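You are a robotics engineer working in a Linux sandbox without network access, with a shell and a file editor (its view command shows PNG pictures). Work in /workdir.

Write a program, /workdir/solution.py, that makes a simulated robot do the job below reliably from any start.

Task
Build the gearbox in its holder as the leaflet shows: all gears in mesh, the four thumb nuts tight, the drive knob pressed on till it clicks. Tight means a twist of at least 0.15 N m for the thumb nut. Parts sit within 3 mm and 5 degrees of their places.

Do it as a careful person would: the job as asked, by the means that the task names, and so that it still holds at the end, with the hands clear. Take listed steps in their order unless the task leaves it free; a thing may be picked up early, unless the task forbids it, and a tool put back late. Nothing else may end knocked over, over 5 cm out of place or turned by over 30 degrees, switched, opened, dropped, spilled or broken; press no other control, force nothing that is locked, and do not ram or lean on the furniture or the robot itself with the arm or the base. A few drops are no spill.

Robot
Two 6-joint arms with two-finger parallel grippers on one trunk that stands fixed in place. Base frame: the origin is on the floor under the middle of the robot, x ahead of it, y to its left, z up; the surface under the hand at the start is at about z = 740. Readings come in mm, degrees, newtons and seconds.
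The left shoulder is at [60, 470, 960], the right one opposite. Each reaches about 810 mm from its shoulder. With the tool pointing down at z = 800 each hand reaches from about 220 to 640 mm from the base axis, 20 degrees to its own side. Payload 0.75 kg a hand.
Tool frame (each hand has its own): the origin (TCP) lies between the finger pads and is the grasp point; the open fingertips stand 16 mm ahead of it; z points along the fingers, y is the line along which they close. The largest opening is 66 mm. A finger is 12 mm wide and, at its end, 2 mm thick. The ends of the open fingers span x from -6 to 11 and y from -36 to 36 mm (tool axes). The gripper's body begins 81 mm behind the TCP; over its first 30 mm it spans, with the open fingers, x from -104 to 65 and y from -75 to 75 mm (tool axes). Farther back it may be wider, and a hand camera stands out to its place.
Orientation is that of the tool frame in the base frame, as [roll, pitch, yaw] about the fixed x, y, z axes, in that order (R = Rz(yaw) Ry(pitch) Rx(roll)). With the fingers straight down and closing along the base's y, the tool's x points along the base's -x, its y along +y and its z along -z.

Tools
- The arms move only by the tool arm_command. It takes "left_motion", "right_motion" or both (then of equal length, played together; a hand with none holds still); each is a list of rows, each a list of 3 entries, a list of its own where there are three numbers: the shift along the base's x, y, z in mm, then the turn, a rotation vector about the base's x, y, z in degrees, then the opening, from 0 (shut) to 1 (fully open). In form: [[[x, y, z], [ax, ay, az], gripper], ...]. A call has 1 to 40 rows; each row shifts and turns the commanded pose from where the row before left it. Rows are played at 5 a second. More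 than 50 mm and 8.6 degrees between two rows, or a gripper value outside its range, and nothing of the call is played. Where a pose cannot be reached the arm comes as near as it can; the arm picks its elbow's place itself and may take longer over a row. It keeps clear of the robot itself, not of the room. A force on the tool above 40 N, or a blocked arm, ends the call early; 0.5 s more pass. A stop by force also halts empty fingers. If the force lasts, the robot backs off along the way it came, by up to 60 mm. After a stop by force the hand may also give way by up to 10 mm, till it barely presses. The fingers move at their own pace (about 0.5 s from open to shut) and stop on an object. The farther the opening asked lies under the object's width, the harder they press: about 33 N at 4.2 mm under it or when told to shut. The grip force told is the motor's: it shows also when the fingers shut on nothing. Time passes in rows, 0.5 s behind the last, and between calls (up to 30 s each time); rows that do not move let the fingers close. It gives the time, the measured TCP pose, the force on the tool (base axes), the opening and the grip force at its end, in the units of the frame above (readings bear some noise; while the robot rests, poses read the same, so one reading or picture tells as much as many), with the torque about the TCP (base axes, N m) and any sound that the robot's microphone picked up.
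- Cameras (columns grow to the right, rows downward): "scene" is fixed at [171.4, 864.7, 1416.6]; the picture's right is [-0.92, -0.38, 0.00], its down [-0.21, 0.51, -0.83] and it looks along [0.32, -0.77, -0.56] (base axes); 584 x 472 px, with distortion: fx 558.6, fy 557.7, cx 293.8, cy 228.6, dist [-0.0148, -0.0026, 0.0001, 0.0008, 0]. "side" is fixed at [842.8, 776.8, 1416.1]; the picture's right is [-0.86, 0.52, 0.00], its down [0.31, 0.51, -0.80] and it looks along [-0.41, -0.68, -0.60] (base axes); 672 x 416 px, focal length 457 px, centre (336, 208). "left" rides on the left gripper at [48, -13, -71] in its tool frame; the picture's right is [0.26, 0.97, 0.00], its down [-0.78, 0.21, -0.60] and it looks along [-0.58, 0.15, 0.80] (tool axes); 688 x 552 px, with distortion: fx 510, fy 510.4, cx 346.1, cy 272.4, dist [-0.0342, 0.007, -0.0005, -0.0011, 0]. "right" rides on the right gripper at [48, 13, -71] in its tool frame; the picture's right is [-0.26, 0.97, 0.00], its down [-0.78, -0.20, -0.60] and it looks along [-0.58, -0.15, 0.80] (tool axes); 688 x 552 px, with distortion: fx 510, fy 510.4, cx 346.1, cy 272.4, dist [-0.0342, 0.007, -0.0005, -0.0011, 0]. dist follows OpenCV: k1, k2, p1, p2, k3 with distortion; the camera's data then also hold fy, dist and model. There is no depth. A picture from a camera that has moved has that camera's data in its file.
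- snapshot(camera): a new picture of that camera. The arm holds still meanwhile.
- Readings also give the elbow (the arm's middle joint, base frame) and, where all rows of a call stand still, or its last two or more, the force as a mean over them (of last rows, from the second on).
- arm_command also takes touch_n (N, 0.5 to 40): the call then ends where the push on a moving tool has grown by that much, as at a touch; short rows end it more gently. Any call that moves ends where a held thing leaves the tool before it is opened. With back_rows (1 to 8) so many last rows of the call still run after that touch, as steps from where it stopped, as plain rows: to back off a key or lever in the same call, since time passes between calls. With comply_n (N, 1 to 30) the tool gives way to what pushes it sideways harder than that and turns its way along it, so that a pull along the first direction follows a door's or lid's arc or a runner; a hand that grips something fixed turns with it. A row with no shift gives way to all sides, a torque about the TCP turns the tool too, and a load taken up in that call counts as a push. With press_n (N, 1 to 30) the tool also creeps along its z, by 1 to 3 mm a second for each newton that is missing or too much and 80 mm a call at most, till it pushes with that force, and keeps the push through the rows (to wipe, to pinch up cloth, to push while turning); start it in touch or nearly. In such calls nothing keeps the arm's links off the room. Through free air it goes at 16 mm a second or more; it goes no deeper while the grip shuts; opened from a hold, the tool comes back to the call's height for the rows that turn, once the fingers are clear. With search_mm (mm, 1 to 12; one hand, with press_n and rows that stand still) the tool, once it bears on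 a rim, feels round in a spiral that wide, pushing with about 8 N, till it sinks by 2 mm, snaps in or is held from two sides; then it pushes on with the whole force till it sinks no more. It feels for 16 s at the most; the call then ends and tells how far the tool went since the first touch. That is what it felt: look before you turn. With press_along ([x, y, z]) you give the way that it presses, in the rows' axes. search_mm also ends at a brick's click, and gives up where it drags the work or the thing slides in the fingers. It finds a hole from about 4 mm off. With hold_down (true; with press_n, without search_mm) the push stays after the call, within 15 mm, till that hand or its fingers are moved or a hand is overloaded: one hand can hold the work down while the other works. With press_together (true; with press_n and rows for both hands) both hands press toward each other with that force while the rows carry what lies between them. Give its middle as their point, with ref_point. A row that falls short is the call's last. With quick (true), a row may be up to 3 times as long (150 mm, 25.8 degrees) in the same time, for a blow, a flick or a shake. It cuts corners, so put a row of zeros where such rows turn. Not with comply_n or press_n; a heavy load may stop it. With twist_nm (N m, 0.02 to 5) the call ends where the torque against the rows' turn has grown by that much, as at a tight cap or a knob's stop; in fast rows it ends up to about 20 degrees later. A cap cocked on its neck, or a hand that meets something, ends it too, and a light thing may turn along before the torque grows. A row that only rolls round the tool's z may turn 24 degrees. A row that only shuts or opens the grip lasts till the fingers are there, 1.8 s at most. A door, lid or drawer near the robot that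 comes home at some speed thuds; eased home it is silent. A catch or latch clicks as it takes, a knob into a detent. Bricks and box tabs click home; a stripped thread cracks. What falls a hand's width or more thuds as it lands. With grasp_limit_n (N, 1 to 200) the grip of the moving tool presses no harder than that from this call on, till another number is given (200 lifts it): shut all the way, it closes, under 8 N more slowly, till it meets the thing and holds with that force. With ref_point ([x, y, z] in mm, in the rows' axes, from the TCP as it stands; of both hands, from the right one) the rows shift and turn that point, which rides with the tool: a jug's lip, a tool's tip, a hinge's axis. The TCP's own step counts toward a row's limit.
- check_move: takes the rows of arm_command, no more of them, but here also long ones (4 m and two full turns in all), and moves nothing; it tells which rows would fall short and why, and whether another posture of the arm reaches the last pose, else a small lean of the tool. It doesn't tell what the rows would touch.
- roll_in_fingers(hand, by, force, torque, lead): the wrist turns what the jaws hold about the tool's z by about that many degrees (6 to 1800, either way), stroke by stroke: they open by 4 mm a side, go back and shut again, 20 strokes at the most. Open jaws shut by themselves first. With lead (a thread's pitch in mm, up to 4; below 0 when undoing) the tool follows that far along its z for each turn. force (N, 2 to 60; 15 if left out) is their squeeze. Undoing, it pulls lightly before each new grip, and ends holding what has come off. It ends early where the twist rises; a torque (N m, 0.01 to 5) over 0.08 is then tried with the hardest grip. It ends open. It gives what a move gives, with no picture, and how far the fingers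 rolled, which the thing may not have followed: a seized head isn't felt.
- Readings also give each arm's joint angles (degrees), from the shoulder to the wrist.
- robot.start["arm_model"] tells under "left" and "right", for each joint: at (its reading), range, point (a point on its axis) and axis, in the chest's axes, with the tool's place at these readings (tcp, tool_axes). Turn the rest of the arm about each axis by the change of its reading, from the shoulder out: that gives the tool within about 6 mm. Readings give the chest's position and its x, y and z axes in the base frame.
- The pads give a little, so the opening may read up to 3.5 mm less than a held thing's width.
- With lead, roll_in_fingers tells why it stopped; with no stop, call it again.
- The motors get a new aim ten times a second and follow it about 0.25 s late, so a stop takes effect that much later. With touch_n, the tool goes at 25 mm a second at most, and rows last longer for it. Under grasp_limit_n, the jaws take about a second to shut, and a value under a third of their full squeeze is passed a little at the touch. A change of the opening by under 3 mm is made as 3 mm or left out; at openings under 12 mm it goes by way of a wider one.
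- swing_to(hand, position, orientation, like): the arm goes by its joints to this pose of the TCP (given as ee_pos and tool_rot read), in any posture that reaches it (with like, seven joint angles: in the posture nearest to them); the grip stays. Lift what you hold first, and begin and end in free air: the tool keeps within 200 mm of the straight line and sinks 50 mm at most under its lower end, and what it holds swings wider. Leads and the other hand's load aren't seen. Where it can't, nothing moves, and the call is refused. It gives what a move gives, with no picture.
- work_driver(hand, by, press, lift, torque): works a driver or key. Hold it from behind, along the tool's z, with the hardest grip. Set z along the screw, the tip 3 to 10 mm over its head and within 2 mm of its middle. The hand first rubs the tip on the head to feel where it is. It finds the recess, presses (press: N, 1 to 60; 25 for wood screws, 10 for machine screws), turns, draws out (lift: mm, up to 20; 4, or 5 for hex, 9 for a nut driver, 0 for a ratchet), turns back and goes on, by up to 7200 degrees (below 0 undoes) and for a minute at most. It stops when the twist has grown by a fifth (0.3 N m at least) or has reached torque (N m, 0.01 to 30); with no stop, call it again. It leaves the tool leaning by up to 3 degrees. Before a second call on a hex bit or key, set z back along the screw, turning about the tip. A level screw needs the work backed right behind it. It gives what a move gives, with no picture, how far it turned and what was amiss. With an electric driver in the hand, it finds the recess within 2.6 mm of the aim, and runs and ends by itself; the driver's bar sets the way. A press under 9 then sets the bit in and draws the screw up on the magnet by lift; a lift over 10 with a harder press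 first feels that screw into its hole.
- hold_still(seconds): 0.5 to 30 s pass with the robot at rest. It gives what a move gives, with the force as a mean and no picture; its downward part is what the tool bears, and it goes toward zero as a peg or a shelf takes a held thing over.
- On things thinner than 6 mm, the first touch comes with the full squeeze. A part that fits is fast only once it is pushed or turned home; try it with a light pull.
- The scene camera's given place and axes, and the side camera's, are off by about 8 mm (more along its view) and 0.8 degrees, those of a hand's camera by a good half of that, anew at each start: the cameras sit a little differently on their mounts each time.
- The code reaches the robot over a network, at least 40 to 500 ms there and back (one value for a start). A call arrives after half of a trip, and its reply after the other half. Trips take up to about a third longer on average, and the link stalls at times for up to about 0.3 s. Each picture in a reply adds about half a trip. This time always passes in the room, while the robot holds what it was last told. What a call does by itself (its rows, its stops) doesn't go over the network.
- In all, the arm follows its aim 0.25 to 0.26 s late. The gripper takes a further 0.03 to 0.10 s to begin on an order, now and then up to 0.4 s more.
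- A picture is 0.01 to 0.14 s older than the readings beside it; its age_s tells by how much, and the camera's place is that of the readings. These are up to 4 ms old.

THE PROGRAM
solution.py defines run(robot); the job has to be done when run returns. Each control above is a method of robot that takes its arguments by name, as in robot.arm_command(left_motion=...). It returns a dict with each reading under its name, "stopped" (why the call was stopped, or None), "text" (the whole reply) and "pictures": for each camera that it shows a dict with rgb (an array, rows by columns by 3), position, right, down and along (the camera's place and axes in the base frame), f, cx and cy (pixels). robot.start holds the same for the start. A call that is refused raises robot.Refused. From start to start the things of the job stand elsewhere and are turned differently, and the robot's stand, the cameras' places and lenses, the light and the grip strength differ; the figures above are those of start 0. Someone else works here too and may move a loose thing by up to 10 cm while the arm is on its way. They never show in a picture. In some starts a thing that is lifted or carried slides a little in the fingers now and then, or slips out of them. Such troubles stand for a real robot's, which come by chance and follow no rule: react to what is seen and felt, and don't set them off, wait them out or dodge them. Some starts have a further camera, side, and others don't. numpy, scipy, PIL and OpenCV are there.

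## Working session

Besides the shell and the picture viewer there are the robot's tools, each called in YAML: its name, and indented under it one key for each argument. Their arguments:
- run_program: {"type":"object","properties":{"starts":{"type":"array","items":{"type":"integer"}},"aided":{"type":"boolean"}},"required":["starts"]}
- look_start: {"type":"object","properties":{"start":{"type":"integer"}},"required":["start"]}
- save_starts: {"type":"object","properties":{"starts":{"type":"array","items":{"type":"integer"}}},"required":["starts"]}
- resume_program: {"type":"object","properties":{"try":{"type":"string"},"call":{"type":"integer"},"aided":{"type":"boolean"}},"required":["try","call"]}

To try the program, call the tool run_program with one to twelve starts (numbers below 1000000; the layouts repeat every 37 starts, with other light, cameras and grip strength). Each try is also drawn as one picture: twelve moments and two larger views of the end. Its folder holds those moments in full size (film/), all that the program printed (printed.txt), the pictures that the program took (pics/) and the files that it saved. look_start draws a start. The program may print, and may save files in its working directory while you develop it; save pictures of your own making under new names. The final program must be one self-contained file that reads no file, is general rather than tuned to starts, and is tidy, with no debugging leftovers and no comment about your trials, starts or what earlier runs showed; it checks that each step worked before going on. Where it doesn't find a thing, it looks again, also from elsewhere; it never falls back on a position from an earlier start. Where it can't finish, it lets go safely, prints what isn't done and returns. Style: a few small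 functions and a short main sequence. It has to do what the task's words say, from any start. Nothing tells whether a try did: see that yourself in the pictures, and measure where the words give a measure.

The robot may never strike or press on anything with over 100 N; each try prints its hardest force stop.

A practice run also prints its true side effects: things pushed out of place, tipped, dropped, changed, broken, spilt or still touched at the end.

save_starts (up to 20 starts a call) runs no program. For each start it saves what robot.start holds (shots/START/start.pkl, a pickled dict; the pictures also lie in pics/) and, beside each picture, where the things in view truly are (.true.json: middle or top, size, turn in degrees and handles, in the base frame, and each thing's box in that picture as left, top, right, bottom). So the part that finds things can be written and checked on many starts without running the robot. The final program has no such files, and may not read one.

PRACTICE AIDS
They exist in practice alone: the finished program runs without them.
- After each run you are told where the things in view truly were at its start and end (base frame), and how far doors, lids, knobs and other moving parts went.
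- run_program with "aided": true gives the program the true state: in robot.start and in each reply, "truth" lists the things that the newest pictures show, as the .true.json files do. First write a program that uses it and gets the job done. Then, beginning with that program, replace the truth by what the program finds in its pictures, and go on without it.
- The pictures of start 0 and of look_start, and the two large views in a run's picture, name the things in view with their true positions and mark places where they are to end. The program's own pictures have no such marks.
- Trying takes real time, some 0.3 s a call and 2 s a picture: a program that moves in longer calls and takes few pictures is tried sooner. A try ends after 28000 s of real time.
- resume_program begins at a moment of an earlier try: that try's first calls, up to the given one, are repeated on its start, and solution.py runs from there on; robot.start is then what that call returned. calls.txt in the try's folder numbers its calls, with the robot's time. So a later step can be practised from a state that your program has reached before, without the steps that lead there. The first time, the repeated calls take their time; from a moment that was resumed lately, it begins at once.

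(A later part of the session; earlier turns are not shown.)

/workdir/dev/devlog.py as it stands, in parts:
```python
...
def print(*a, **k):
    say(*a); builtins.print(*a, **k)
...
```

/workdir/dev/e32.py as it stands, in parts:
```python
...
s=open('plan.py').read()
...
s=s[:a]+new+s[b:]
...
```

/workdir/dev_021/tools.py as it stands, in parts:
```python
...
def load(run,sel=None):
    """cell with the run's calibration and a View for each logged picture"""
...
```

```bash
cd /workdir/dev && cat sim.py; grep -n "def within_reach" -A5 cell.py; sed -n 95,175p plan.py; grep -n "def best_of" -A4 plan.py
```

```text
# symbolic run of the planner on every layout
import sys
exec(open('../solution.py').read())
class Rb: start=pickle.load(open('/workdir/shots/0/start.pkl','rb'))
N={p.name:p for p in PARTS}; N['gearbox cover']=COVER
LAY=pickle.load(open('/workdir/dev/layouts.pkl','rb'))
FOURTH={0:(377,314),1:(635,108),2:(356,158),3:(583,30),4:(460,110),5:(502,-270),6:(381,59),7:(349,216),8:(341,254),9:(364,-133),10:(673,196),11:(438,148),12:(418,-43),13:(323,-125),14:(391,277),15:(402,94),16:(449,-91),17:(354,-167),18:(330,-264),19:(395,274),20:(298,-40),21:(385,-162),22:(510,-250),23:(482,-78),24:(406,-52),25:(350,-262),26:(397,-19),27:(321,-70),28:(301,-54),29:(360,117),30:(521,125),31:(422,100),32:(482,-126),33:(315,-97),34:(379,111),35:(400,-239),36:(438,-28)}
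def make(s,seed=None):
    T,H,K,_=LAY[s]; c=Cell(Rb)
    if seed is not None:
        rng=np.random.default_rng(seed*100+s)
        for a in c.arms: a.set_errors(rng.normal(size=17)*ERROR_SPREAD*np.r_[.3,.3,.5,.7,.9,.5,np.zeros(11)])
    for t in T:
        p=N[t['name']]; c.things.append(Thing(p,shift(*t['centre'][:2],TABLE+16*(p is BEARING))@turn(z=t['yaw'])))
        if p is BEARING: c.stand=np.array(t['centre'][:2])
    c.things+=[Thing(KNOB,shift(*np.mean(K,0),TABLE)),Thing(NUT,shift(*FOURTH[s],TABLE))]
    P=np.array([(*t.pose[:2,3],t.part.radius) for t in c.things])
    if s==24: h=(480,300)
    elif H: h=np.round((H[-1]-(30,0))/50)*50+(30,0)
    else: h=max(((x,y) for x in (430,480,530) for y in range(-50,151,50)),key=lambda p:(np.maximum(np.abs(P[:,:2]-p)-(65,75),0).max(1)-P[:,2]).min())
    c.holder=shift(*h,PLATE)
    return c
def info(arm,pick):
    pass
    q=arm.joints_for(pick); return 'lean %.0f q2 %.0f q4 %.0f q5 %.0f'%(180-tilt_of(pick),q[1],q[3],q[4])
def do(c,step,out):
    for _ in range(4):
        arm,thing,goals,direct=next_pick(c,step)
        merit,pick,goal=choose_grip(c,arm,thing,goals)
        place=goal@inv(thing.pose)@pick; q=np.array([arm.joints_for(U) for U in (pick,place)])
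        if merit<-13 or not direct or q[:,4].min()<22: out.append(f'{thing.part.name[:3]}{"" if direct else "->"}({thing.pose[0,3]:.0f},{thing.pose[1,3]:.0f}) {merit:.0f} {"CORNER " if thing.part in SMALL and np.hypot(*apply(inv(thing.pose)@pick,PAD)[:2])>5 else ""}{arm.name[0]} {info(arm,pick)}/{q[1,4]:.0f}')
        thing.pose=upright(goal)
        if direct:
            seat=step.seats_near(goal)[0][1]; thing.pose=seat.copy(); thing.built=True; take_in(c,thing,seat); return thing
    raise Unfinished('loop')
if __name__=='__main__':
  for s in eval(sys.argv[1]):
    c=make(s,int(sys.argv[2]) if len(sys.argv)>2 else None); out=[]; t0=time.time()
    try:
        if 'clear_behind' in globals():
            def shift_aside(cell,thing,arm,goals):
                m,pick,goal=choose_grip(cell,arm,thing,goals); out.append(f'EARLY {thing.part.name[:3]}({thing.pose[0,3]:.0f},{thing.pose[1,3]:.0f}) {m:.0f} {arm.name[0]} {info(arm,pick)}'); thing.pose=upright(goal)
            clear_behind(c)
        for step in stack(c): do(c,step,out)
        for stud in CROSSWISE:
            n=do(c,Step(NUT,at(c,NUT_FREE,stud),casing=[2],firm=1.3,floor=-.8),out); n.pose[2,3]=PLATE+77
        do(c,Step(KNOB,at(c,91),core=[8.7],firm=4.5,floor=.5),out)
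    except Unfinished as e: out.append('FAIL '+str(e)+str([t.pose[:2,3] for t in c.things if not t.built and t.part.name in str(e)]))
    print(s,c.holder[:2,3],'%.0fs'%(time.time()-t0),' | '.join(out),flush=True)
132:def within_reach(x, y):
133-    return x > 150 and np.hypot(x - 60, abs(y) - 470) < 800
134-
135-
136-def blobs(mask, least=30):
137-    count, labels, stats, _ = cv2.connectedComponentsWithStats(mask.astype(np.uint8))
    def righting(ways):
        return best_of((merit - tilt_of(T) / 4, pick, T) for merit, pick, T in ways if tilt_of(T) < 17)

    places = free_places(cell, thing)
    puts = list(tools(places[:90:30] + sorted(places, key=lambda T: np.linalg.norm((T - thing.pose)[:2, 3]))[:300:50], range(0, 360, 30)))
    first = ways(thing.pose)
    best = righting(first)
    for rest, top in product(part.tilts, range(0, 360, 30)):
        merit, pick, T = best_of(way for way in first if abs(tilt_of(way[2]) - rest) < 4 and abs(wrap(top_of(way[2]) - top)) < 15)
        if rest < 160 and merit - 15 > best[0]:
            best = best_of([best, (min(merit, max(righting(ways(part.resting(T)))[0], -60 - rest)) - 15, pick, T)])
    return best if best[1] is None else (*best[:2], part.resting(best[2]))


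def will_be_hemmed_in(cell, thing):
    """Whether the finished gearbox would leave no good grip on a loose thing."""
    part = thing.part
    hand, posts = hand_skin(part.width, min(part.width + 14, 66)), np.r_[cell.posts(thing), cell.posts_to_come()]
    poses = (thing.pose @ copy @ grip for lean in LEANS[:-2] for grip in part.grips(lean) for copy in part.copies())
    return 0 < thing.pose[0, 3] - cell.holder[0, 3] < 200 and not any(rate(arm, T, hand, posts) > -7 for T in poses for arm in cell.arms)


def hemmed_in(cell):
    """The loose things that have to be moved aside before the gearbox grows."""
    return [thing for part in PARTS for thing in cell.loose(part)
            if not cell.is_over_gearbox(thing.pose) and will_be_hemmed_in(cell, thing)]


def choose_clearing(cell, things):
    """Merit, and arm, thing and goals, for moving one of these things aside."""
    best = (-np.inf, None)
    for thing, arm in product(things, cell.arms):
        stops = [place @ turn(z=a) for place in free_places(cell, thing)[:150:6] for a in thing.part.yaws(30)]
        merit, _, stop = choose_grip(cell, arm, thing, stops)
        if merit > best[0]:
            best = (merit, (arm, thing, [shift(*stop[:3, 3]) @ turn(z=a) for a in thing.part.yaws(15)]))
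    return best


def raking_path(arm, T):
    """Poses from T on along the arc that the arm's waist makes toward its own side."""
    return [about(arm.shoulder, arm.side * angle) @ T for angle in range(8)]


def choose_raking(cell, thing):
    """Arm, ring and the ring's pose round a small thing, such that the ring can draw it out of its corner; or None."""
    best, hand, posts = (-np.inf, None), hand_skin(RING.width), cell.posts(thing)
    for arm, ring, yaw in product(cell.arms, cell.loose(RING), RING.yaws(10)):
        place = apply(about(arm.shoulder, 1.1 * arm.side), thing.pose[:3, 3])
        goal = shift(*place[:2], TABLE + 7) @ turn(z=yaw)
        if all(clearance(apply(T, RING.shape.points), posts) > 3 for T in raking_path(arm, goal)):
            merit, pick, goal = choose_grip(cell, arm, ring, [goal])
            if merit > best[0] and all(room_for(arm, T @ inv(ring.pose) @ pick, hand, posts) > 2 for T in raking_path(arm, goal)):
                best = (merit, (arm, ring, goal))
    return best[1]


def choose_way(cell, things, goals):
    """Arm, thing and goals for the next pick: these goals if they can be reached well, else a place on the way."""
    merit, arm, thing = max(((choose_grip(cell, arm, thing, goals)[0], arm, thing) for thing in things for arm in cell.arms),
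                            key=lambda way: way[0])
    best = (merit, arm, thing, goals)
    if merit > -13:
        return best[1:]
    places = free_places(cell, things[0])[:60:6]
    tries = [(thing, place) for place in places for thing in things]
    for count, (thing, place) in enumerate(tries):
        stops = [place @ turn(z=a) for a in thing.part.yaws(15)]
        (first, _, stop), arm = max(((choose_grip(cell, arm, thing, stops), arm) for arm in cell.arms), key=lambda way: way[0][0])
        if first > -np.inf:
            now, thing.pose = thing.pose, stop
            second = max(choose_grip(cell, arm, thing, goals)[0] for arm in cell.arms)
            thing.pose = now
            if min(first, second) - 3 > best[0]:
                best = (min(first, second) - 3, arm, thing, [stop])
        if best[0] > -14 - count / 2:
            break
    if best[0] == -np.inf:
        raise Unfinished(f'no way was found to take the {things[0].part.name} to its place')
    return best[1:]
19:def best_of(ways):
20-    """The way with the highest merit, which is its first entry."""
21-    return max(ways, key=lambda way: way[0], default=(-np.inf, None, None))
22-
23-
```

```bash
cd /workdir/dev && python3 - <<'E'
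import pickle,numpy as np
L=pickle.load(open('layouts.pkl','rb'))
P=np.array([t['centre'][:2] for s in (L.values() if isinstance(L,dict) else L) for t in s[0]])
print(P.min(0),P.max(0)); print(sorted(P[:,1].round())[:10],sorted(P[:,1].round())[-10:])
print(P[P[:,1]<-430].round().tolist())
E
```

```text
[ 198. -483.] [696. 607.]
[np.float64(-483.0), np.float64(-446.0), np.float64(-443.0), np.float64(-438.0), np.float64(-436.0), np.float64(-429.0), np.float64(-428.0), np.float64(-419.0), np.float64(-407.0), np.float64(-405.0)] [np.float64(514.0), np.float64(514.0), np.float64(534.0), np.float64(534.0), np.float64(536.0), np.float64(539.0), np.float64(574.0), np.float64(596.0), np.float64(600.0), np.float64(607.0)]
[[471.0, -483.0], [438.0, -443.0], [351.0, -436.0], [541.0, -438.0], [393.0, -446.0]]
```

View /workdir/start0/pics/000_side.png

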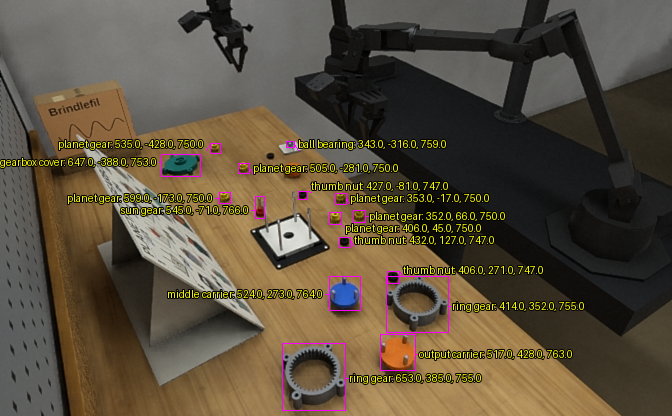

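```bash
cd /workdir/dev && sed -i 's/^import sys$/import sys, pickle, time/' sim.py && (OMP_NUM_THREADS=1 timeout 420 python3 sim.py "range(0,37,2)" > s0.txt 2>&1 & OMP_NUM_THREADS=1 timeout 420 python3 sim.py "range(1,37,2)" > s1.txt 2>&1; wait); cat s0.txt s1.txt | cut -c1-260
```

```text
0 [530.  50.] 27s pla->(535,-428) -3 r lean 0 q2 40 q4 -0 q5 53/64 | cov(647,-388) -10 r lean 35 q2 43 q4 25 q5 16/45
2 [480. 150.] 40s pla->(579,93) -11 l lean 25 q2 60 q4 20 q5 51/36 | pla->(329,-231) -3 r lean 0 q2 25 q4 -0 q5 38/56 | pla->(351,-307) -3 r lean 0 q2 22 q4 -0 q5 35/56 | pla->(558,-123) -5 r lean 15 q2 55 q4 0 q5 52/32 | dri->(454,-261) -3 r lean 0 q2 36 q4 0
4 [530.   0.] 29s rin->(536,299) -3 l lean 0 q2 44 q4 0 q5 58/48 | cov(477,-218) -9 r lean 35 q2 32 q4 -75 q5 19/45 | thu->(460,110) -3 l lean 0 q2 52 q4 0 q5 63/63
6 [530.   0.] 25s rin->(432,262) -3 l lean 0 q2 32 q4 0 q5 46/48
8 [530. 100.] 28s pla->(635,-156) -6 r lean 30 q2 57 q4 11 q5 35/24 | bal->(387,-258) -3 r lean 0 q2 28 q4 0 q5 42/63 | dri->(523,-235) -3 r lean 0 q2 48 q4 0 q5 60/65
10 [530. 100.] 36s pla->(690,-216) -7 r lean 35 q2 59 q4 -1 q5 30/24 | pla->(435,-393) -3 r lean 0 q2 28 q4 0 q5 40/64 | cov->(541,-98) -5 r lean 20 q2 51 q4 -1 q5 43/47 | bal->(359,-275) -3 r lean 0 q2 24 q4 0 q5 38/63 | thu->(393,-195) -3 r lean 0 q2 35 q4 -
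12 [530. 100.] 78s pla->(542,-325) -3 r lean 0 q2 45 q4 -0 q5 58/62 | pla->(333,-300) -3 r lean 0 q2 20 q4 0 q5 33/62 | bal->(466,-243) -3 r lean 0 q2 38 q4 0 q5 52/64 | thu->(608,0) -15 r lean 45 q2 67 q4 -15 q5 23/24 | dri->(619,-72) -7 r lean 35 q2 62 q4 6 
14 [530. 100.] 31s out(313,294) -9 l lean 20 q2 9 q4 48 q5 22/45 | pla->(471,-116) -3 r lean 0 q2 52 q4 0 q5 65/67 | pla->(550,-344) -3 r lean 0 q2 45 q4 0 q5 58/67 | cov->(563,-119) -6 r lean 25 q2 50 q4 -3 q5 35/40 | bal->(395,-252) -3 r lean 0 q2 29 q4 0 q5
16 [530. 100.] 34s thu->(642,86) -19 CORNER l lean 38 q2 66 q4 -23 q5 36/25 | pla->(321,-298) -4 r lean 8 q2 17 q4 12 q5 24/57 | pla->(599,-265) -4 r lean 8 q2 53 q4 -0 q5 58/57 | cov->(582,-61) -6 r lean 35 q2 55 q4 3 q5 27/31 | bal->(389,-246) -4 r lean 8 q2
18 [480.  50.] 25s thu->(606,35) -12 l lean 35 q2 66 q4 -14 q5 38/27 | pla->(511,-255) -3 r lean 0 q2 44 q4 -0 q5 57/64 | pla->(256,-278) -4 r lean 0 q2 15 q4 -0 q5 28/64
20 [480.  50.] 21s rin(466,330) -9 l lean 20 q2 27 q4 21 q5 21/60
22 [530.  50.] 31s pla->(671,-68) -14 r lean 45 q2 69 q4 -1 q5 25/24 | thu->(619,-41) -9 r lean 40 q2 65 q4 17 q5 29/25 | thu->(510,-250) -3 r lean 0 q2 45 q4 0 q5 56/63
1 [480.  50.] 32s 
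3 [480.  50.] 43s thu->(634,37) -14 l lean 40 q2 69 q4 -3 q5 31/24 | thu->(583,30) -17 CORNER l lean 35 q2 64 q4 -23 q5 38/30
5 [480.  50.] 27s cov(520,-149) -8 r lean 35 q2 41 q4 -50 q5 22/43
7 [430. 100.] 42s pla->(275,-313) -3 r lean 0 q2 14 q4 0 q5 27/62
9 [530.   0.] 32s rin->(388,368) -4 l lean 0 q2 23 q4 -0 q5 38/54 | rin(569,267) -11 l lean 30 q2 37 q4 37 q5 21/59 | thu->(332,267) -3 l lean 0 q2 24 q4 -0 q5 34/63
11 [480. -50.] 26s mid(453,345) -9 l lean 35 q2 22 q4 -84 q5 21/37
13 [530. 150.] 33s pla->(508,-114) -4 r lean 8 q2 52 q4 0 q5 57/50 | pla->(696,123) -12 l lean 45 q2 66 q4 -10 q5 23/26 | bal->(419,-162) -3 r lean 0 q2 39 q4 -0 q5 53/63 | dri->(525,-186) -3 r lean 0 q2 53 q4 -0 q5 65/65
15 [530.   0.] 29s mid->(629,2) -17 l lean 50 q2 66 q4 -50 q5 36/26 | rin->(405,233) -3 l lean 0 q2 31 q4 0 q5 45/46 | rin(366,180) -14 r lean 40 q2 65 q4 -29 q5 37/50 | cov(490,-224) -8 r lean 35 q2 33 q4 -72 q5 19/45
17 [480. 150.] 31s pla->(600,113) -6 l lean 25 q2 57 q4 0 q5 42/28 | pla->(453,-271) -3 r lean 0 q2 35 q4 -0 q5 48/64 | pla->(513,-256) -3 r lean 0 q2 44 q4 -0 q5 57/64 | bal->(299,-239) -3 r lean 0 q2 21 q4 0 q5 35/63
19 [480. 150.] 27s pla->(376,-332) -3 r lean 0 q2 23 q4 -0 q5 36/64 | pla->(623,-133) -6 r lean 30 q2 57 q4 5 q5 34/24 | pla->(292,-232) -3 r lean 0 q2 22 q4 0 q5 35/64 | pla->(596,-73) -6 r lean 30 q2 59 q4 -5 q5 37/26
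21 [480.   0.] 20s 
23 [480. 150.] 29s pla->(569,-35) -7 r lean 30 q2 60 q4 0 q5 37/25 | pla->(472,-157) -3 r lean 0 q2 47 q4 -0 q5 60/51 | pla->(478,-253) -3 r lean 0 q2 40 q4 -0 q5 52/51 | bal->(323,-201) -3 r lean 0 q2 26 q4 -0 q5 40/63
25 [480.  50.] 28s pla->(579,55) -14 l lean 50 q2 66 q4 -58 q5 52/27
```

```bash
cd /workdir/dev && grep -c FAIL s0.txt s1.txt; (OMP_NUM_THREADS=1 timeout 200 python3 sim.py "[27,24,26]" > o1.txt 2>&1 &) ; OMP_NUM_THREADS=1 timeout 200 python3 mockt.py 025_start22 22 2>&1 | tail -8; cat o1.txt | cut -c1-200; mkdir -p ../backup/v034 && cp ../solution.py ../backup/v034/solution_tidy.py && cp vis.py arm.py parts.py cell.py plan.py job.py last.py ../backup/v034/; md5sum ../solution.py; grep -n "open(\|pickle\|# dev\|say(" ../solution.py | head
```

```text
s0.txt:0
s1.txt:0
thumb nut: tight, with up to 0.00 N m
thumb nut: tight, with up to 0.30 N m
thumb nut: tight, with up to 0.30 N m
thumb nut: tight, with up to 0.30 N m
thumb nut: tight, with up to 0.30 N m
thumb nut: tight, with up to 0.30 N m
drive knob: in place
The gearbox is built.
27 [430. 100.] 47s pla->(495,-286) -3 r lean 0 q2 40 q4 0 q5 52/64 | thu->(532,31) -8 r lean 35 q2 65 q4 21 q5 38/25 | thu->(198,-251) -12 r lean 35 q2 29 q4 26 q5 59/25
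bd322e516bef7a862d53325c1940ee6a  ../solution.py
```

```bash
cd /workdir/dev && grep -n "tight" last.py; sed -n '/^def tighten/,/^def press/p' last.py | head -90; cat mockt.py | head -60
```

```text
121:def tighten(stroke):
122:    """Turn a nut on in short steps till the wrist has felt again and again that it is tight."""
123:    tight, turned, most = 0, 0, 0
128:            tight, most = tight + np.sum(twist_felt(stroke.arm) > TIGHT), max(most, twist_felt(stroke.arm))
129:            if tight >= 5 or not smooth:
132:        if tight >= 5:
134:            stroke.nut.tight = stroke.level < NUT_NEARLY_HOME + 0.3
135:            if stroke.nut.tight:
136:                print(f'{NUT.name}: tight, with up to {most:.2f} N m')
138:            tight, most = 0, 0
139:    raise Unfinished('a thumb nut does not get tight')
204:    """Spin all four nuts down, tighten them crosswise, and go over them once more."""
208:        persist(Stroke(cell, nut, stud).do, tighten)
209:        mark(cell, 'tight %d %d' % tuple(np.sign(stud)))  # dev
218:    counts.insert(-1, (f'tighten {NUT.name}', NUT.count - sum(thing.tight for thing in cell.things)))
def tighten(stroke):
    """Turn a nut on in short steps till the wrist has felt again and again that it is tight."""
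    tight, turned, most = 0, 0, 0
    while turned < 1200:
        stroke.grip(200)
        for _ in range(stroke.angle // 20):
            smooth, turned = turn_nut(stroke.arm, stroke.axis, 20), turned + 20
            tight, most = tight + np.sum(twist_felt(stroke.arm) > TIGHT), max(most, twist_felt(stroke.arm))
            if tight >= 5 or not smooth:
                break
        stroke.go_back()
        if tight >= 5:
            stroke.look()
            stroke.nut.tight = stroke.level < NUT_NEARLY_HOME + 0.3
            if stroke.nut.tight:
                print(f'{NUT.name}: tight, with up to {most:.2f} N m')
                return
            tight, most = 0, 0
    raise Unfinished('a thumb nut does not get tight')


def has_clicked(arm):
    return any('snap' in sound or 'click' in sound for sound in arm.heard)


def press_home(load):
import sys
exec(open('../solution.py').read()); exec(open('devlog.py').read())
import os; os.chdir('/tmp')
class Fake:
    class Refused(Exception): pass
    def __init__(s):
        s.start=pickle.load(open('/workdir/shots/%s/start.pkl'%sys.argv[2],'rb')); s.r=dict(s.start); s.t=0; s.A={n:Arm(s,n) for n in('left','right')}
        s.cmd={n:a.command for n,a in s.A.items()}
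    def follow(s,n):
        a=s.A[n]; aim=solve_joints(inv(shift(*a.shoulder))@s.cmd[n])[0]
        for _ in range(2):
            mid=aim-(a.aim_for(a.q,np.zeros(6))-a.q); band=a.aim_for(a.q,np.ones(6))-a.at_ease(); a.q=np.clip(a.q,mid-band,mid+band)
        T=a.motor_pose(a.q); q=a.q*a.signs
        s.r.update({n+'_ee_pos':T[:3,3].tolist(),n+'_tool_rot':Rotation.from_matrix(T[:3,:3]).as_euler('xyz',degrees=True).tolist(),n+'_joint angles':[q[0],q[1],0,*q[2:]]})
    def out(s): s.t+=.7; return {**s.r,'time':s.t,'stopped':None,'text':'time'}
    def swing_to(s,hand,position,orientation,like):
        s.cmd[hand]=frame(position,Rotation.from_euler('xyz',orientation,degrees=True).as_matrix()); s.follow(hand); return s.out()
    def arm_command(s,left_motion=None,right_motion=None,**o):
        n='left' if left_motion else 'right'; rows=left_motion or right_motion; assert len(rows)<=40
        for p,r,g in rows:
            assert np.linalg.norm(p)<=50*(1+2*o.get('quick',0)) and np.linalg.norm(r)<=8.6*(1+2*o.get('quick',0))
            s.cmd[n]=frame(s.cmd[n][:3,3]+np.round(p,1),(turn(*np.round(r,2))@s.cmd[n])[:3,:3]); s.follow(n); s.t+=.2; s.r[n+'_width']=max(g*66,WIDTH[0])
        return s.out()
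    def snapshot(s,camera):
        a=s.A[camera]; C=a.motor_pose(a.q)@a.given_mount
        return {'pictures':{camera:{**s.start['pictures'][camera],'position':C[:3,3],'right':C[:3,0],'down':C[:3,1],'along':C[:3,2]}}}
WIDTH=[22]
_take=take
def take(cell,arm,thing,goals):
    WIDTH[0]=thing.part.width; return _take(cell,arm,thing,goals)
Picture.fit=lambda s,shape,T,*a,**k:(T,.9,np.eye(6))
View.match=lambda s,shape,G,*a:(G[0],.9,1)
_r=restore
def restore(robot,run,name):
    c=_r(robot,run,name)
    for a in c.arms: a.read(robot.start); a.aim=a.at_ease(); a.anchored=False; a.side=1 if a.name=='left' else -1
    return c
_s=Arm.sink
def sink(s,depth,toward=None,push=0):
    if push: s.heard.append('snap'); return False
    if np.random.rand()<.15: return False
    return _s(s,depth,toward,push)
Arm.sink=sink
twist_felt=lambda arm: .3*(np.random.rand()<.3)
_t=turn_nut
turn_nut=lambda *a,**k: _t(*a,**k) or True
def survey(c):
    d=restore(c.arms[0].robot,sys.argv[1],'survey'); c.__dict__.update(d.__dict__)
run(Fake())
```

run_program:
  starts: [112,113,114,115,116,138]
  aided: false

```text
start 112: the program ran to its end; ended at 1813 s after 1093 calls; force stops 0; side effects: none; picture: runs/034_start112/film.png
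truly, at the start (base frame, mm): output carrier middle [439.0, 319.0, 763.0], turned -68.0 degrees; middle carrier middle [399.0, 193.0, 764.0], turned 41.0 degrees; sun gear middle [317.0, 359.0, 766.0], turned -74.0 degrees; ring gear middle [395.0, 488.0, 755.0], turned 133.0 degrees; planet gear middle [301.0, -90.0, 750.0], turned 61.0 degrees; planet gear middle [346.0, -219.0, 750.0], turned 153.0 degrees; planet gear middle [291.0, 86.0, 750.0], turned 110.0 degrees; ring gear middle [597.0, 301.0, 755.0], turned 167.0 degrees; planet gear middle [523.0, -114.0, 750.0], turned -68.0 degrees; planet gear middle [526.0, -301.0, 750.0], turned 118.0 degrees; planet gear middle [325.0, -405.0, 750.0], turned 65.0 degrees; gearbox cover middle [608.0, -82.0, 753.0], turned 81.0 degrees; ball bearing middle [374.0, -283.0, 759.0], turned -79.0 degrees; thumb nut middle [328.0, 284.0, 747.0], turned 123.0 degrees; thumb nut middle [357.0, -3.0, 747.0], turned 25.0 degrees; thumb nut middle [487.0, 164.0, 747.0], turned 175.0 degrees
truly, at the end (base frame, mm): output carrier middle [479.0, 50.0, 769.0], turned -149.0 degrees; middle carrier middle [479.0, 50.0, 797.0], turned -21.0 degrees; sun gear middle [479.0, 50.0, 829.0], turned -145.0 degrees; ring gear middle [480.0, 50.0, 800.0], turned 180.0 degrees; planet gear middle [492.0, 30.0, 783.0], turned 86.0 degrees; planet gear middle [456.0, 47.0, 813.0], turned -138.0 degrees; planet gear middle [491.0, 71.0, 783.0], turned 175.0 degrees; ring gear middle [480.0, 50.0, 770.0], turned 180.0 degrees; planet gear middle [455.0, 50.0, 783.0], turned -35.0 degrees; planet gear middle [488.0, 72.0, 813.0], turned -168.0 degrees; planet gear middle [494.0, 32.0, 813.0], turned 135.0 degrees; gearbox cover middle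 [480.0, 50.0, 828.0], turned 90.0 degrees; ball bearing middle [479.0, 50.0, 838.0], turned -120.0 degrees; thumb nut middle [445.0, 86.0, 838.0], turned 164.0 degrees; thumb nut middle [444.0, 15.0, 838.0], turned 42.0 degrees; thumb nut middle [516.0, 85.0, 838.0], turned -178.0 degrees
output carrier: in place
ring gear: in place
planet gear: the fingers do not close on it
planet gear: in place
planet gear: in place
planet gear: in place
middle carrier: in place
ring gear: in place
planet gear: in place
planet gear: in place
planet gear: in place
sun gear: in place
cover: in place
ball bearing: in place
thumb nut: in place
thumb nut: in place
thumb nut: in place
thumb nut: in place
thumb nut: tight, with up to 0.31 N m
thumb nut: tight, with up to 0.28 N m
thumb nut: tight, with up to 0.28 N m
thumb nut: tight, with up to 0.31 N m
thumb nut: tight, with up to 0.35 N m
thumb nut: tight, with up to 0.31 N m
thumb nut: tight, with up to 0.25 N m
thumb nut: tight, with up to 0.29 N m
drive knob: in place
The gearbox is built.

start 113: the program ran to its end; ended at 1051 s after 561 calls; force stops 0; side effects: none; picture: runs/034_start113/film.png
truly, at the start (base frame, mm): output carrier middle [291.0, 203.0, 763.0], turned -96.0 degrees; middle carrier middle [400.0, 289.0, 764.0], turned 160.0 degrees; sun gear middle [598.0, 294.0, 766.0], turned -117.0 degrees; ring gear middle [415.0, 574.0, 755.0], turned 110.0 degrees; planet gear middle [579.0, 93.0, 750.0], turned 98.0 degrees; planet gear middle [329.0, -231.0, 750.0], turned 91.0 degrees; planet gear middle [259.0, -1.0, 750.0], turned 13.0 degrees; ring gear middle [455.0, 445.0, 755.0], turned -174.0 degrees; planet gear middle [314.0, -68.0, 750.0], turned -114.0 degrees; planet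 gear middle [351.0, -307.0, 750.0], turned -137.0 degrees; planet gear middle [558.0, -123.0, 750.0], turned -124.0 degrees; gearbox cover middle [470.0, -17.0, 753.0], turned -32.0 degrees; ball bearing middle [371.0, -145.0, 759.0], turned -100.0 degrees; thumb nut middle [321.0, 0.0, 747.0], turned -106.0 degrees; thumb nut middle [598.0, 201.0, 747.0], turned -162.0 degrees; thumb nut middle [375.0, 69.0, 747.0], turned 32.0 degrees
truly, at the end (base frame, mm): output carrier middle [479.0, 150.0, 769.0], turned -168.0 degrees; middle carrier middle [480.0, 150.0, 798.0], turned 78.0 degrees; sun gear middle [598.0, 294.0, 766.0], turned -117.0 degrees; ring gear middle [479.0, 150.0, 770.0], turned 90.0 degrees; planet gear middle [498.0, 166.0, 783.0], turned 159.0 degrees; planet gear middle [329.0, -231.0, 750.0], turned 91.0 degrees; planet gear middle [485.0, 127.0, 784.0], turned 34.0 degrees; ring gear middle [434.0, 162.0, 792.0], turned 116.0 degrees; planet gear middle [456.0, 158.0, 783.0], turned -84.0 degrees; planet gear middle [351.0, -307.0, 750.0], turned -137.0 degrees; planet gear middle [558.0, -123.0, 750.0], turned -124.0 degrees; gearbox cover middle [470.0, -17.0, 753.0], turned -32.0 degrees; ball bearing middle [371.0, -145.0, 759.0], turned -100.0 degrees; thumb nut middle [321.0, 0.0, 747.0], turned -106.0 degrees; thumb nut middle [598.0, 201.0, 747.0], turned -162.0 degrees; thumb nut middle [375.0, 69.0, 747.0], turned 32.0 degrees
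output carrier: in place
ring gear: in place
planet gear: in place
planet gear: in place
planet gear: in place
middle carrier: in place
ring gear: it lies badly in the fingers
Trying again: the left arm stopped in row 6 (left hand): the held thing left the tool; the commanded pose is now the measured one
Trying again: it is not in the fingers
Stopped: no ring gear is to be had. Not done: put in ring gear (1), put in planet gear (3), put in sun gear (1), put in cover (1), put in ball bearing (1), put in thumb nut (4), tighten thumb nut (4), put in drive knob (1).

start 114: the program ran to its end; ended at 2571 s after 1237 calls; force stops 0; side effects: none; picture: runs/034_start114/film.png
truly, at the start (base frame, mm): output carrier middle [518.0, 229.0, 763.0], turned 8.0 degrees; middle carrier middle [399.0, 180.0, 764.0], turned 98.0 degrees; sun gear middle [332.0, 419.0, 766.0], turned 154.0 degrees; ring gear middle [316.0, 334.0, 755.0], turned -8.0 degrees; planet gear middle [449.0, -106.0, 750.0], turned -125.0 degrees; planet gear middle [363.0, 64.0, 750.0], turned 155.0 degrees; planet gear middle [351.0, -164.0, 750.0], turned 90.0 degrees; ring gear middle [444.0, 349.0, 755.0], turned 175.0 degrees; planet gear middle [484.0, -353.0, 750.0], turned -179.0 degrees; planet gear middle [270.0, 197.0, 750.0], turned 108.0 degrees; planet gear middle [349.0, -419.0, 750.0], turned -80.0 degrees; gearbox cover middle [664.0, -238.0, 753.0], turned 36.0 degrees; ball bearing middle [329.0, -267.0, 759.0], turned -76.0 degrees; thumb nut middle [519.0, 296.0, 747.0], turned 4.0 degrees; thumb nut middle [557.0, -100.0, 747.0], turned -73.0 degrees; thumb nut middle [634.0, 37.0, 747.0], turned -9.0 degrees
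truly, at the end (base frame, mm): output carrier middle [480.0, 51.0, 769.0], turned -33.0 degrees; middle carrier middle [480.0, 51.0, 797.0], turned 109.0 degrees; sun gear middle [480.0, 51.0, 829.0], turned 140.0 degrees; ring gear middle [480.0, 50.0, 770.0], turned 90.0 degrees; planet gear middle [484.0, 74.0, 814.0], turned -160.0 degrees; planet gear middle [493.0, 71.0, 783.0], turned -176.0 degrees; planet gear middle [458.0, 43.0, 813.0], turned 50.0 degrees; ring gear middle [480.0, 50.0, 800.0], turned 180.0 degrees; planet gear middle [498.0, 35.0, 813.0], turned -132.0 degrees; planet gear middle [456.0, 52.0, 783.0], turned 124.0 degrees; planet gear middle [491.0, 29.0, 783.0], turned -56.0 degrees; gearbox cover middle [480.0, 50.0, 828.0], turned 90.0 degrees; ball bearing middle [480.0, 51.0, 838.0], turned -120.0 degrees; thumb nut middle [444.0, 15.0, 838.0], turned -22.0 degrees; thumb nut middle [445.0, 86.0, 838.0], turned -45.0 degrees; thumb nut middle [516.0, 85.0, 838.0], turned 30.0 degrees
thumb nut: the fingers do not close on it
output carrier: in place
ring gear: in place
planet gear: in place
planet gear: in place
planet gear: in place
middle carrier: in place
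ring gear: in place
planet gear: in place
planet gear: in place
planet gear: in place
sun gear: in place
cover: in place
ball bearing: in place
thumb nut: in place
thumb nut: in place
thumb nut: in place
thumb nut: in place
thumb nut: tight, with up to 0.31 N m
thumb nut: tight, with up to 0.25 N m
thumb nut: tight, with up to 0.27 N m
thumb nut: tight, with up to 0.39 N m
thumb nut: tight, with up to 0.32 N m
thumb nut: tight, with up to 0.30 N m
thumb nut: tight, with up to 0.29 N m
thumb nut: tight, with up to 0.31 N m
drive knob: in place
The gearbox is built.

start 115: the program ran to its end; ended at 1766 s after 1007 calls; force stops 0; side effects: none; picture: runs/034_start115/film.png
truly, at the start (base frame, mm): output carrier middle [357.0, 121.0, 763.0], turned 8.0 degrees; middle carrier middle [531.0, 184.0, 764.0], turned -49.0 degrees; sun gear middle [430.0, -55.0, 766.0], turned -73.0 degrees; ring gear middle [371.0, 338.0, 755.0], turned 59.0 degrees; planet gear middle [352.0, -66.0, 750.0], turned -82.0 degrees; planet gear middle [410.0, 14.0, 750.0], turned 166.0 degrees; planet gear middle [343.0, -4.0, 750.0], turned 57.0 degrees; ring gear middle [536.0, 299.0, 755.0], turned 95.0 degrees; planet gear middle [666.0, -246.0, 750.0], turned 80.0 degrees; planet gear middle [573.0, -190.0, 750.0], turned -82.0 degrees; planet gear middle [343.0, -237.0, 750.0], turned -136.0 degrees; gearbox cover middle [477.0, -218.0, 753.0], turned -104.0 degrees; ball bearing middle [385.0, -374.0, 759.0], turned -127.0 degrees; thumb nut middle [422.0, 63.0, 747.0], turned -115.0 degrees; thumb nut middle [581.0, -117.0, 747.0], turned -117.0 degrees; thumb nut middle [359.0, -137.0, 747.0], turned -6.0 degrees
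truly, at the end (base frame, mm): output carrier middle [530.0, 0.0, 769.0], turned -15.0 degrees; middle carrier middle [533.0, -1.0, 806.0], turned -20.0 degrees; sun gear middle [430.0, -55.0, 766.0], turned -73.0 degrees; ring gear middle [531.0, 0.0, 800.0], turned 0.0 degrees; planet gear middle [536.0, 23.0, 783.0], turned -62.0 degrees; planet gear middle [547.0, -16.0, 783.0], turned -148.0 degrees; planet gear middle [507.0, -5.0, 783.0], turned 67.0 degrees; ring gear middle [530.0, 0.0, 770.0], turned 1.0 degrees; planet gear middle [547.0, 18.0, 822.0], turned 125.0 degrees; planet gear middle [516.0, -9.0, 828.0], turned -79.0 degrees; planet gear middle [396.0, -15.0, 750.0], turned -9.0 degrees; gearbox cover middle [477.0, -218.0, 753.0], turned -104.0 degrees; ball bearing middle [385.0, -374.0, 759.0], turned -127.0 degrees; thumb nut middle [422.0, 63.0, 747.0], turned -115.0 degrees; thumb nut middle [581.0, -117.0, 747.0], turned -117.0 degrees; thumb nut middle [359.0, -137.0, 747.0], turned -6.0 degrees
output carrier: it is not where it was
output carrier: in place
ring gear: in place
planet gear: in place
planet gear: in place
planet gear: in place
middle carrier: in place
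ring gear: in place
planet gear: in place
planet gear: in place
planet gear: it lies badly in the fingers
planet gear: it lies badly in the fingers
planet gear: it lies badly in the fingers
planet gear: it lies badly in the fingers
planet gear: it lies badly in the fingers
planet gear: it lies badly in the fingers
planet gear: it lies badly in the fingers
planet gear: it lies badly in the fingers
planet gear: it lies badly in the fingers
planet gear: it lies badly in the fingers
planet gear: it lies badly in the fingers
planet gear: it lies badly in the fingers
planet gear: it lies badly in the fingers
planet gear: it lies badly in the fingers
planet gear: it lies badly in the fingers
Stopped: the planet gear would not go in. Not done: put in planet gear (1), put in sun gear (1), put in cover (1), put in ball bearing (1), put in thumb nut (4), tighten thumb nut (4), put in drive knob (1).

start 116: the program ran to its end; ended at 2114 s after 1117 calls; force stops 0; side effects: none; picture: runs/034_start116/film.png
truly, at the start (base frame, mm): output carrier middle [433.0, 257.0, 763.0], turned -59.0 degrees; middle carrier middle [323.0, 228.0, 764.0], turned -3.0 degrees; sun gear middle [478.0, 423.0, 766.0], turned -72.0 degrees; ring gear middle [317.0, 401.0, 755.0], turned -75.0 degrees; planet gear middle [329.0, 148.0, 750.0], turned 46.0 degrees; planet gear middle [389.0, -76.0, 750.0], turned 51.0 degrees; planet gear middle [344.0, 67.0, 750.0], turned 130.0 degrees; ring gear middle [591.0, 297.0, 755.0], turned 120.0 degrees; planet gear middle [576.0, -52.0, 750.0], turned 39.0 degrees; planet gear middle [310.0, -216.0, 750.0], turned 47.0 degrees; planet gear middle [336.0, -137.0, 750.0], turned 165.0 degrees; gearbox cover middle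 [520.0, -149.0, 753.0], turned -19.0 degrees; ball bearing middle [411.0, -375.0, 759.0], turned -110.0 degrees; thumb nut middle [490.0, 178.0, 747.0], turned 128.0 degrees; thumb nut middle [272.0, 160.0, 747.0], turned -113.0 degrees; thumb nut middle [361.0, -6.0, 747.0], turned -4.0 degrees
truly, at the end (base frame, mm): output carrier middle [480.0, 50.0, 769.0], turned -14.0 degrees; middle carrier middle [480.0, 50.0, 797.0], turned -20.0 degrees; sun gear middle [480.0, 50.0, 829.0], turned -110.0 degrees; ring gear middle [480.0, 50.0, 800.0], turned -91.0 degrees; planet gear middle [457.0, 43.0, 783.0], turned -4.0 degrees; planet gear middle [497.0, 34.0, 783.0], turned 54.0 degrees; planet gear middle [486.0, 73.0, 783.0], turned 174.0 degrees; ring gear middle [480.0, 50.0, 770.0], turned 89.0 degrees; planet gear middle [457.0, 46.0, 813.0], turned 40.0 degrees; planet gear middle [495.0, 32.0, 813.0], turned 70.0 degrees; planet gear middle [489.0, 72.0, 814.0], turned 158.0 degrees; gearbox cover middle [480.0, 50.0, 828.0], turned -1.0 degrees; ball bearing middle [480.0, 50.0, 838.0], turned -31.0 degrees; thumb nut middle [516.0, 85.0, 838.0], turned 124.0 degrees; thumb nut middle [515.0, 14.0, 838.0], turned -78.0 degrees; thumb nut middle [444.0, 15.0, 838.0], turned 9.0 degrees
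output carrier: in place
ring gear: in place
planet gear: in place
planet gear: in place
planet gear: in place
middle carrier: in place
ring gear: in place
planet gear: in place
planet gear: in place
planet gear: in place
sun gear: in place
cover: in place
ball bearing: in place
thumb nut: in place
thumb nut: in place
thumb nut: in place
thumb nut: in place
thumb nut: tight, with up to 0.34 N m
thumb nut: tight, with up to 0.24 N m
thumb nut: tight, with up to 0.37 N m
thumb nut: tight, with up to 0.36 N m
thumb nut: tight, with up to 0.39 N m
thumb nut: tight, with up to 0.39 N m
thumb nut: tight, with up to 0.37 N m
thumb nut: tight, with up to 0.46 N m
drive knob: in place
The gearbox is built.

start 138: the program ran to its end; ended at 1947 s after 1131 calls; force stops 0; side effects: none; picture: runs/034_start138/film.png
truly, at the start (base frame, mm): output carrier middle [535.0, 228.0, 763.0], turned 138.0 degrees; middle carrier middle [402.0, 256.0, 764.0], turned 33.0 degrees; sun gear middle [543.0, 83.0, 766.0], turned -99.0 degrees; ring gear middle [393.0, 498.0, 755.0], turned 53.0 degrees; planet gear middle [499.0, -111.0, 750.0], turned -110.0 degrees; planet gear middle [495.0, -286.0, 750.0], turned 177.0 degrees; planet gear middle [281.0, -134.0, 750.0], turned 180.0 degrees; ring gear middle [535.0, 357.0, 755.0], turned -88.0 degrees; planet gear middle [487.0, -46.0, 750.0], turned -59.0 degrees; planet gear middle [541.0, -55.0, 750.0], turned -7.0 degrees; planet gear middle [540.0, -233.0, 750.0], turned 98.0 degrees; gearbox cover middle [373.0, -174.0, 753.0], turned 95.0 degrees; ball bearing middle [263.0, -232.0, 759.0], turned -95.0 degrees; thumb nut middle [532.0, 31.0, 747.0], turned 175.0 degrees; thumb nut middle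 [321.0, 159.0, 747.0], turned -107.0 degrees; thumb nut middle [198.0, -251.0, 747.0], turned -69.0 degrees
truly, at the end (base frame, mm): output carrier middle [430.0, 100.0, 769.0], turned 89.0 degrees; middle carrier middle [430.0, 99.0, 797.0], turned -32.0 degrees; sun gear middle [430.0, 100.0, 829.0], turned -71.0 degrees; ring gear middle [430.0, 100.0, 800.0], turned 0.0 degrees; planet gear middle [441.0, 78.0, 813.0], turned -116.0 degrees; planet gear middle [443.0, 120.0, 813.0], turned -175.0 degrees; planet gear middle [442.0, 120.0, 783.0], turned -147.0 degrees; ring gear middle [430.0, 100.0, 770.0], turned -180.0 degrees; planet gear middle [406.0, 100.0, 783.0], turned -29.0 degrees; planet gear middle [442.0, 79.0, 783.0], turned 0.0 degrees; planet gear middle [406.0, 101.0, 813.0], turned 95.0 degrees; gearbox cover middle [430.0, 100.0, 828.0], turned 90.0 degrees; ball bearing middle [430.0, 100.0, 838.0], turned -134.0 degrees; thumb nut middle [465.0, 65.0, 838.0], turned 155.0 degrees; thumb nut middle [394.0, 65.0, 838.0], turned -18.0 degrees; thumb nut middle [394.0, 135.0, 838.0], turned -156.0 degrees
output carrier: in place
ring gear: in place
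planet gear: it lies badly in the fingers
planet gear: in place
planet gear: in place
planet gear: in place
middle carrier: in place
ring gear: in place
planet gear: in place
planet gear: in place
planet gear: in place
sun gear: in place
cover: in place
ball bearing: in place
thumb nut: it lies badly in the fingers
thumb nut: in place
thumb nut: in place
thumb nut: in place
thumb nut: in place
thumb nut: tight, with up to 0.31 N m
thumb nut: tight, with up to 0.30 N m
thumb nut: tight, with up to 0.38 N m
thumb nut: tight, with up to 0.37 N m
thumb nut: tight, with up to 0.41 N m
thumb nut: tight, with up to 0.40 N m
thumb nut: tight, with up to 0.36 N m
thumb nut: tight, with up to 0.39 N m
drive knob: in place
The gearbox is built.
```

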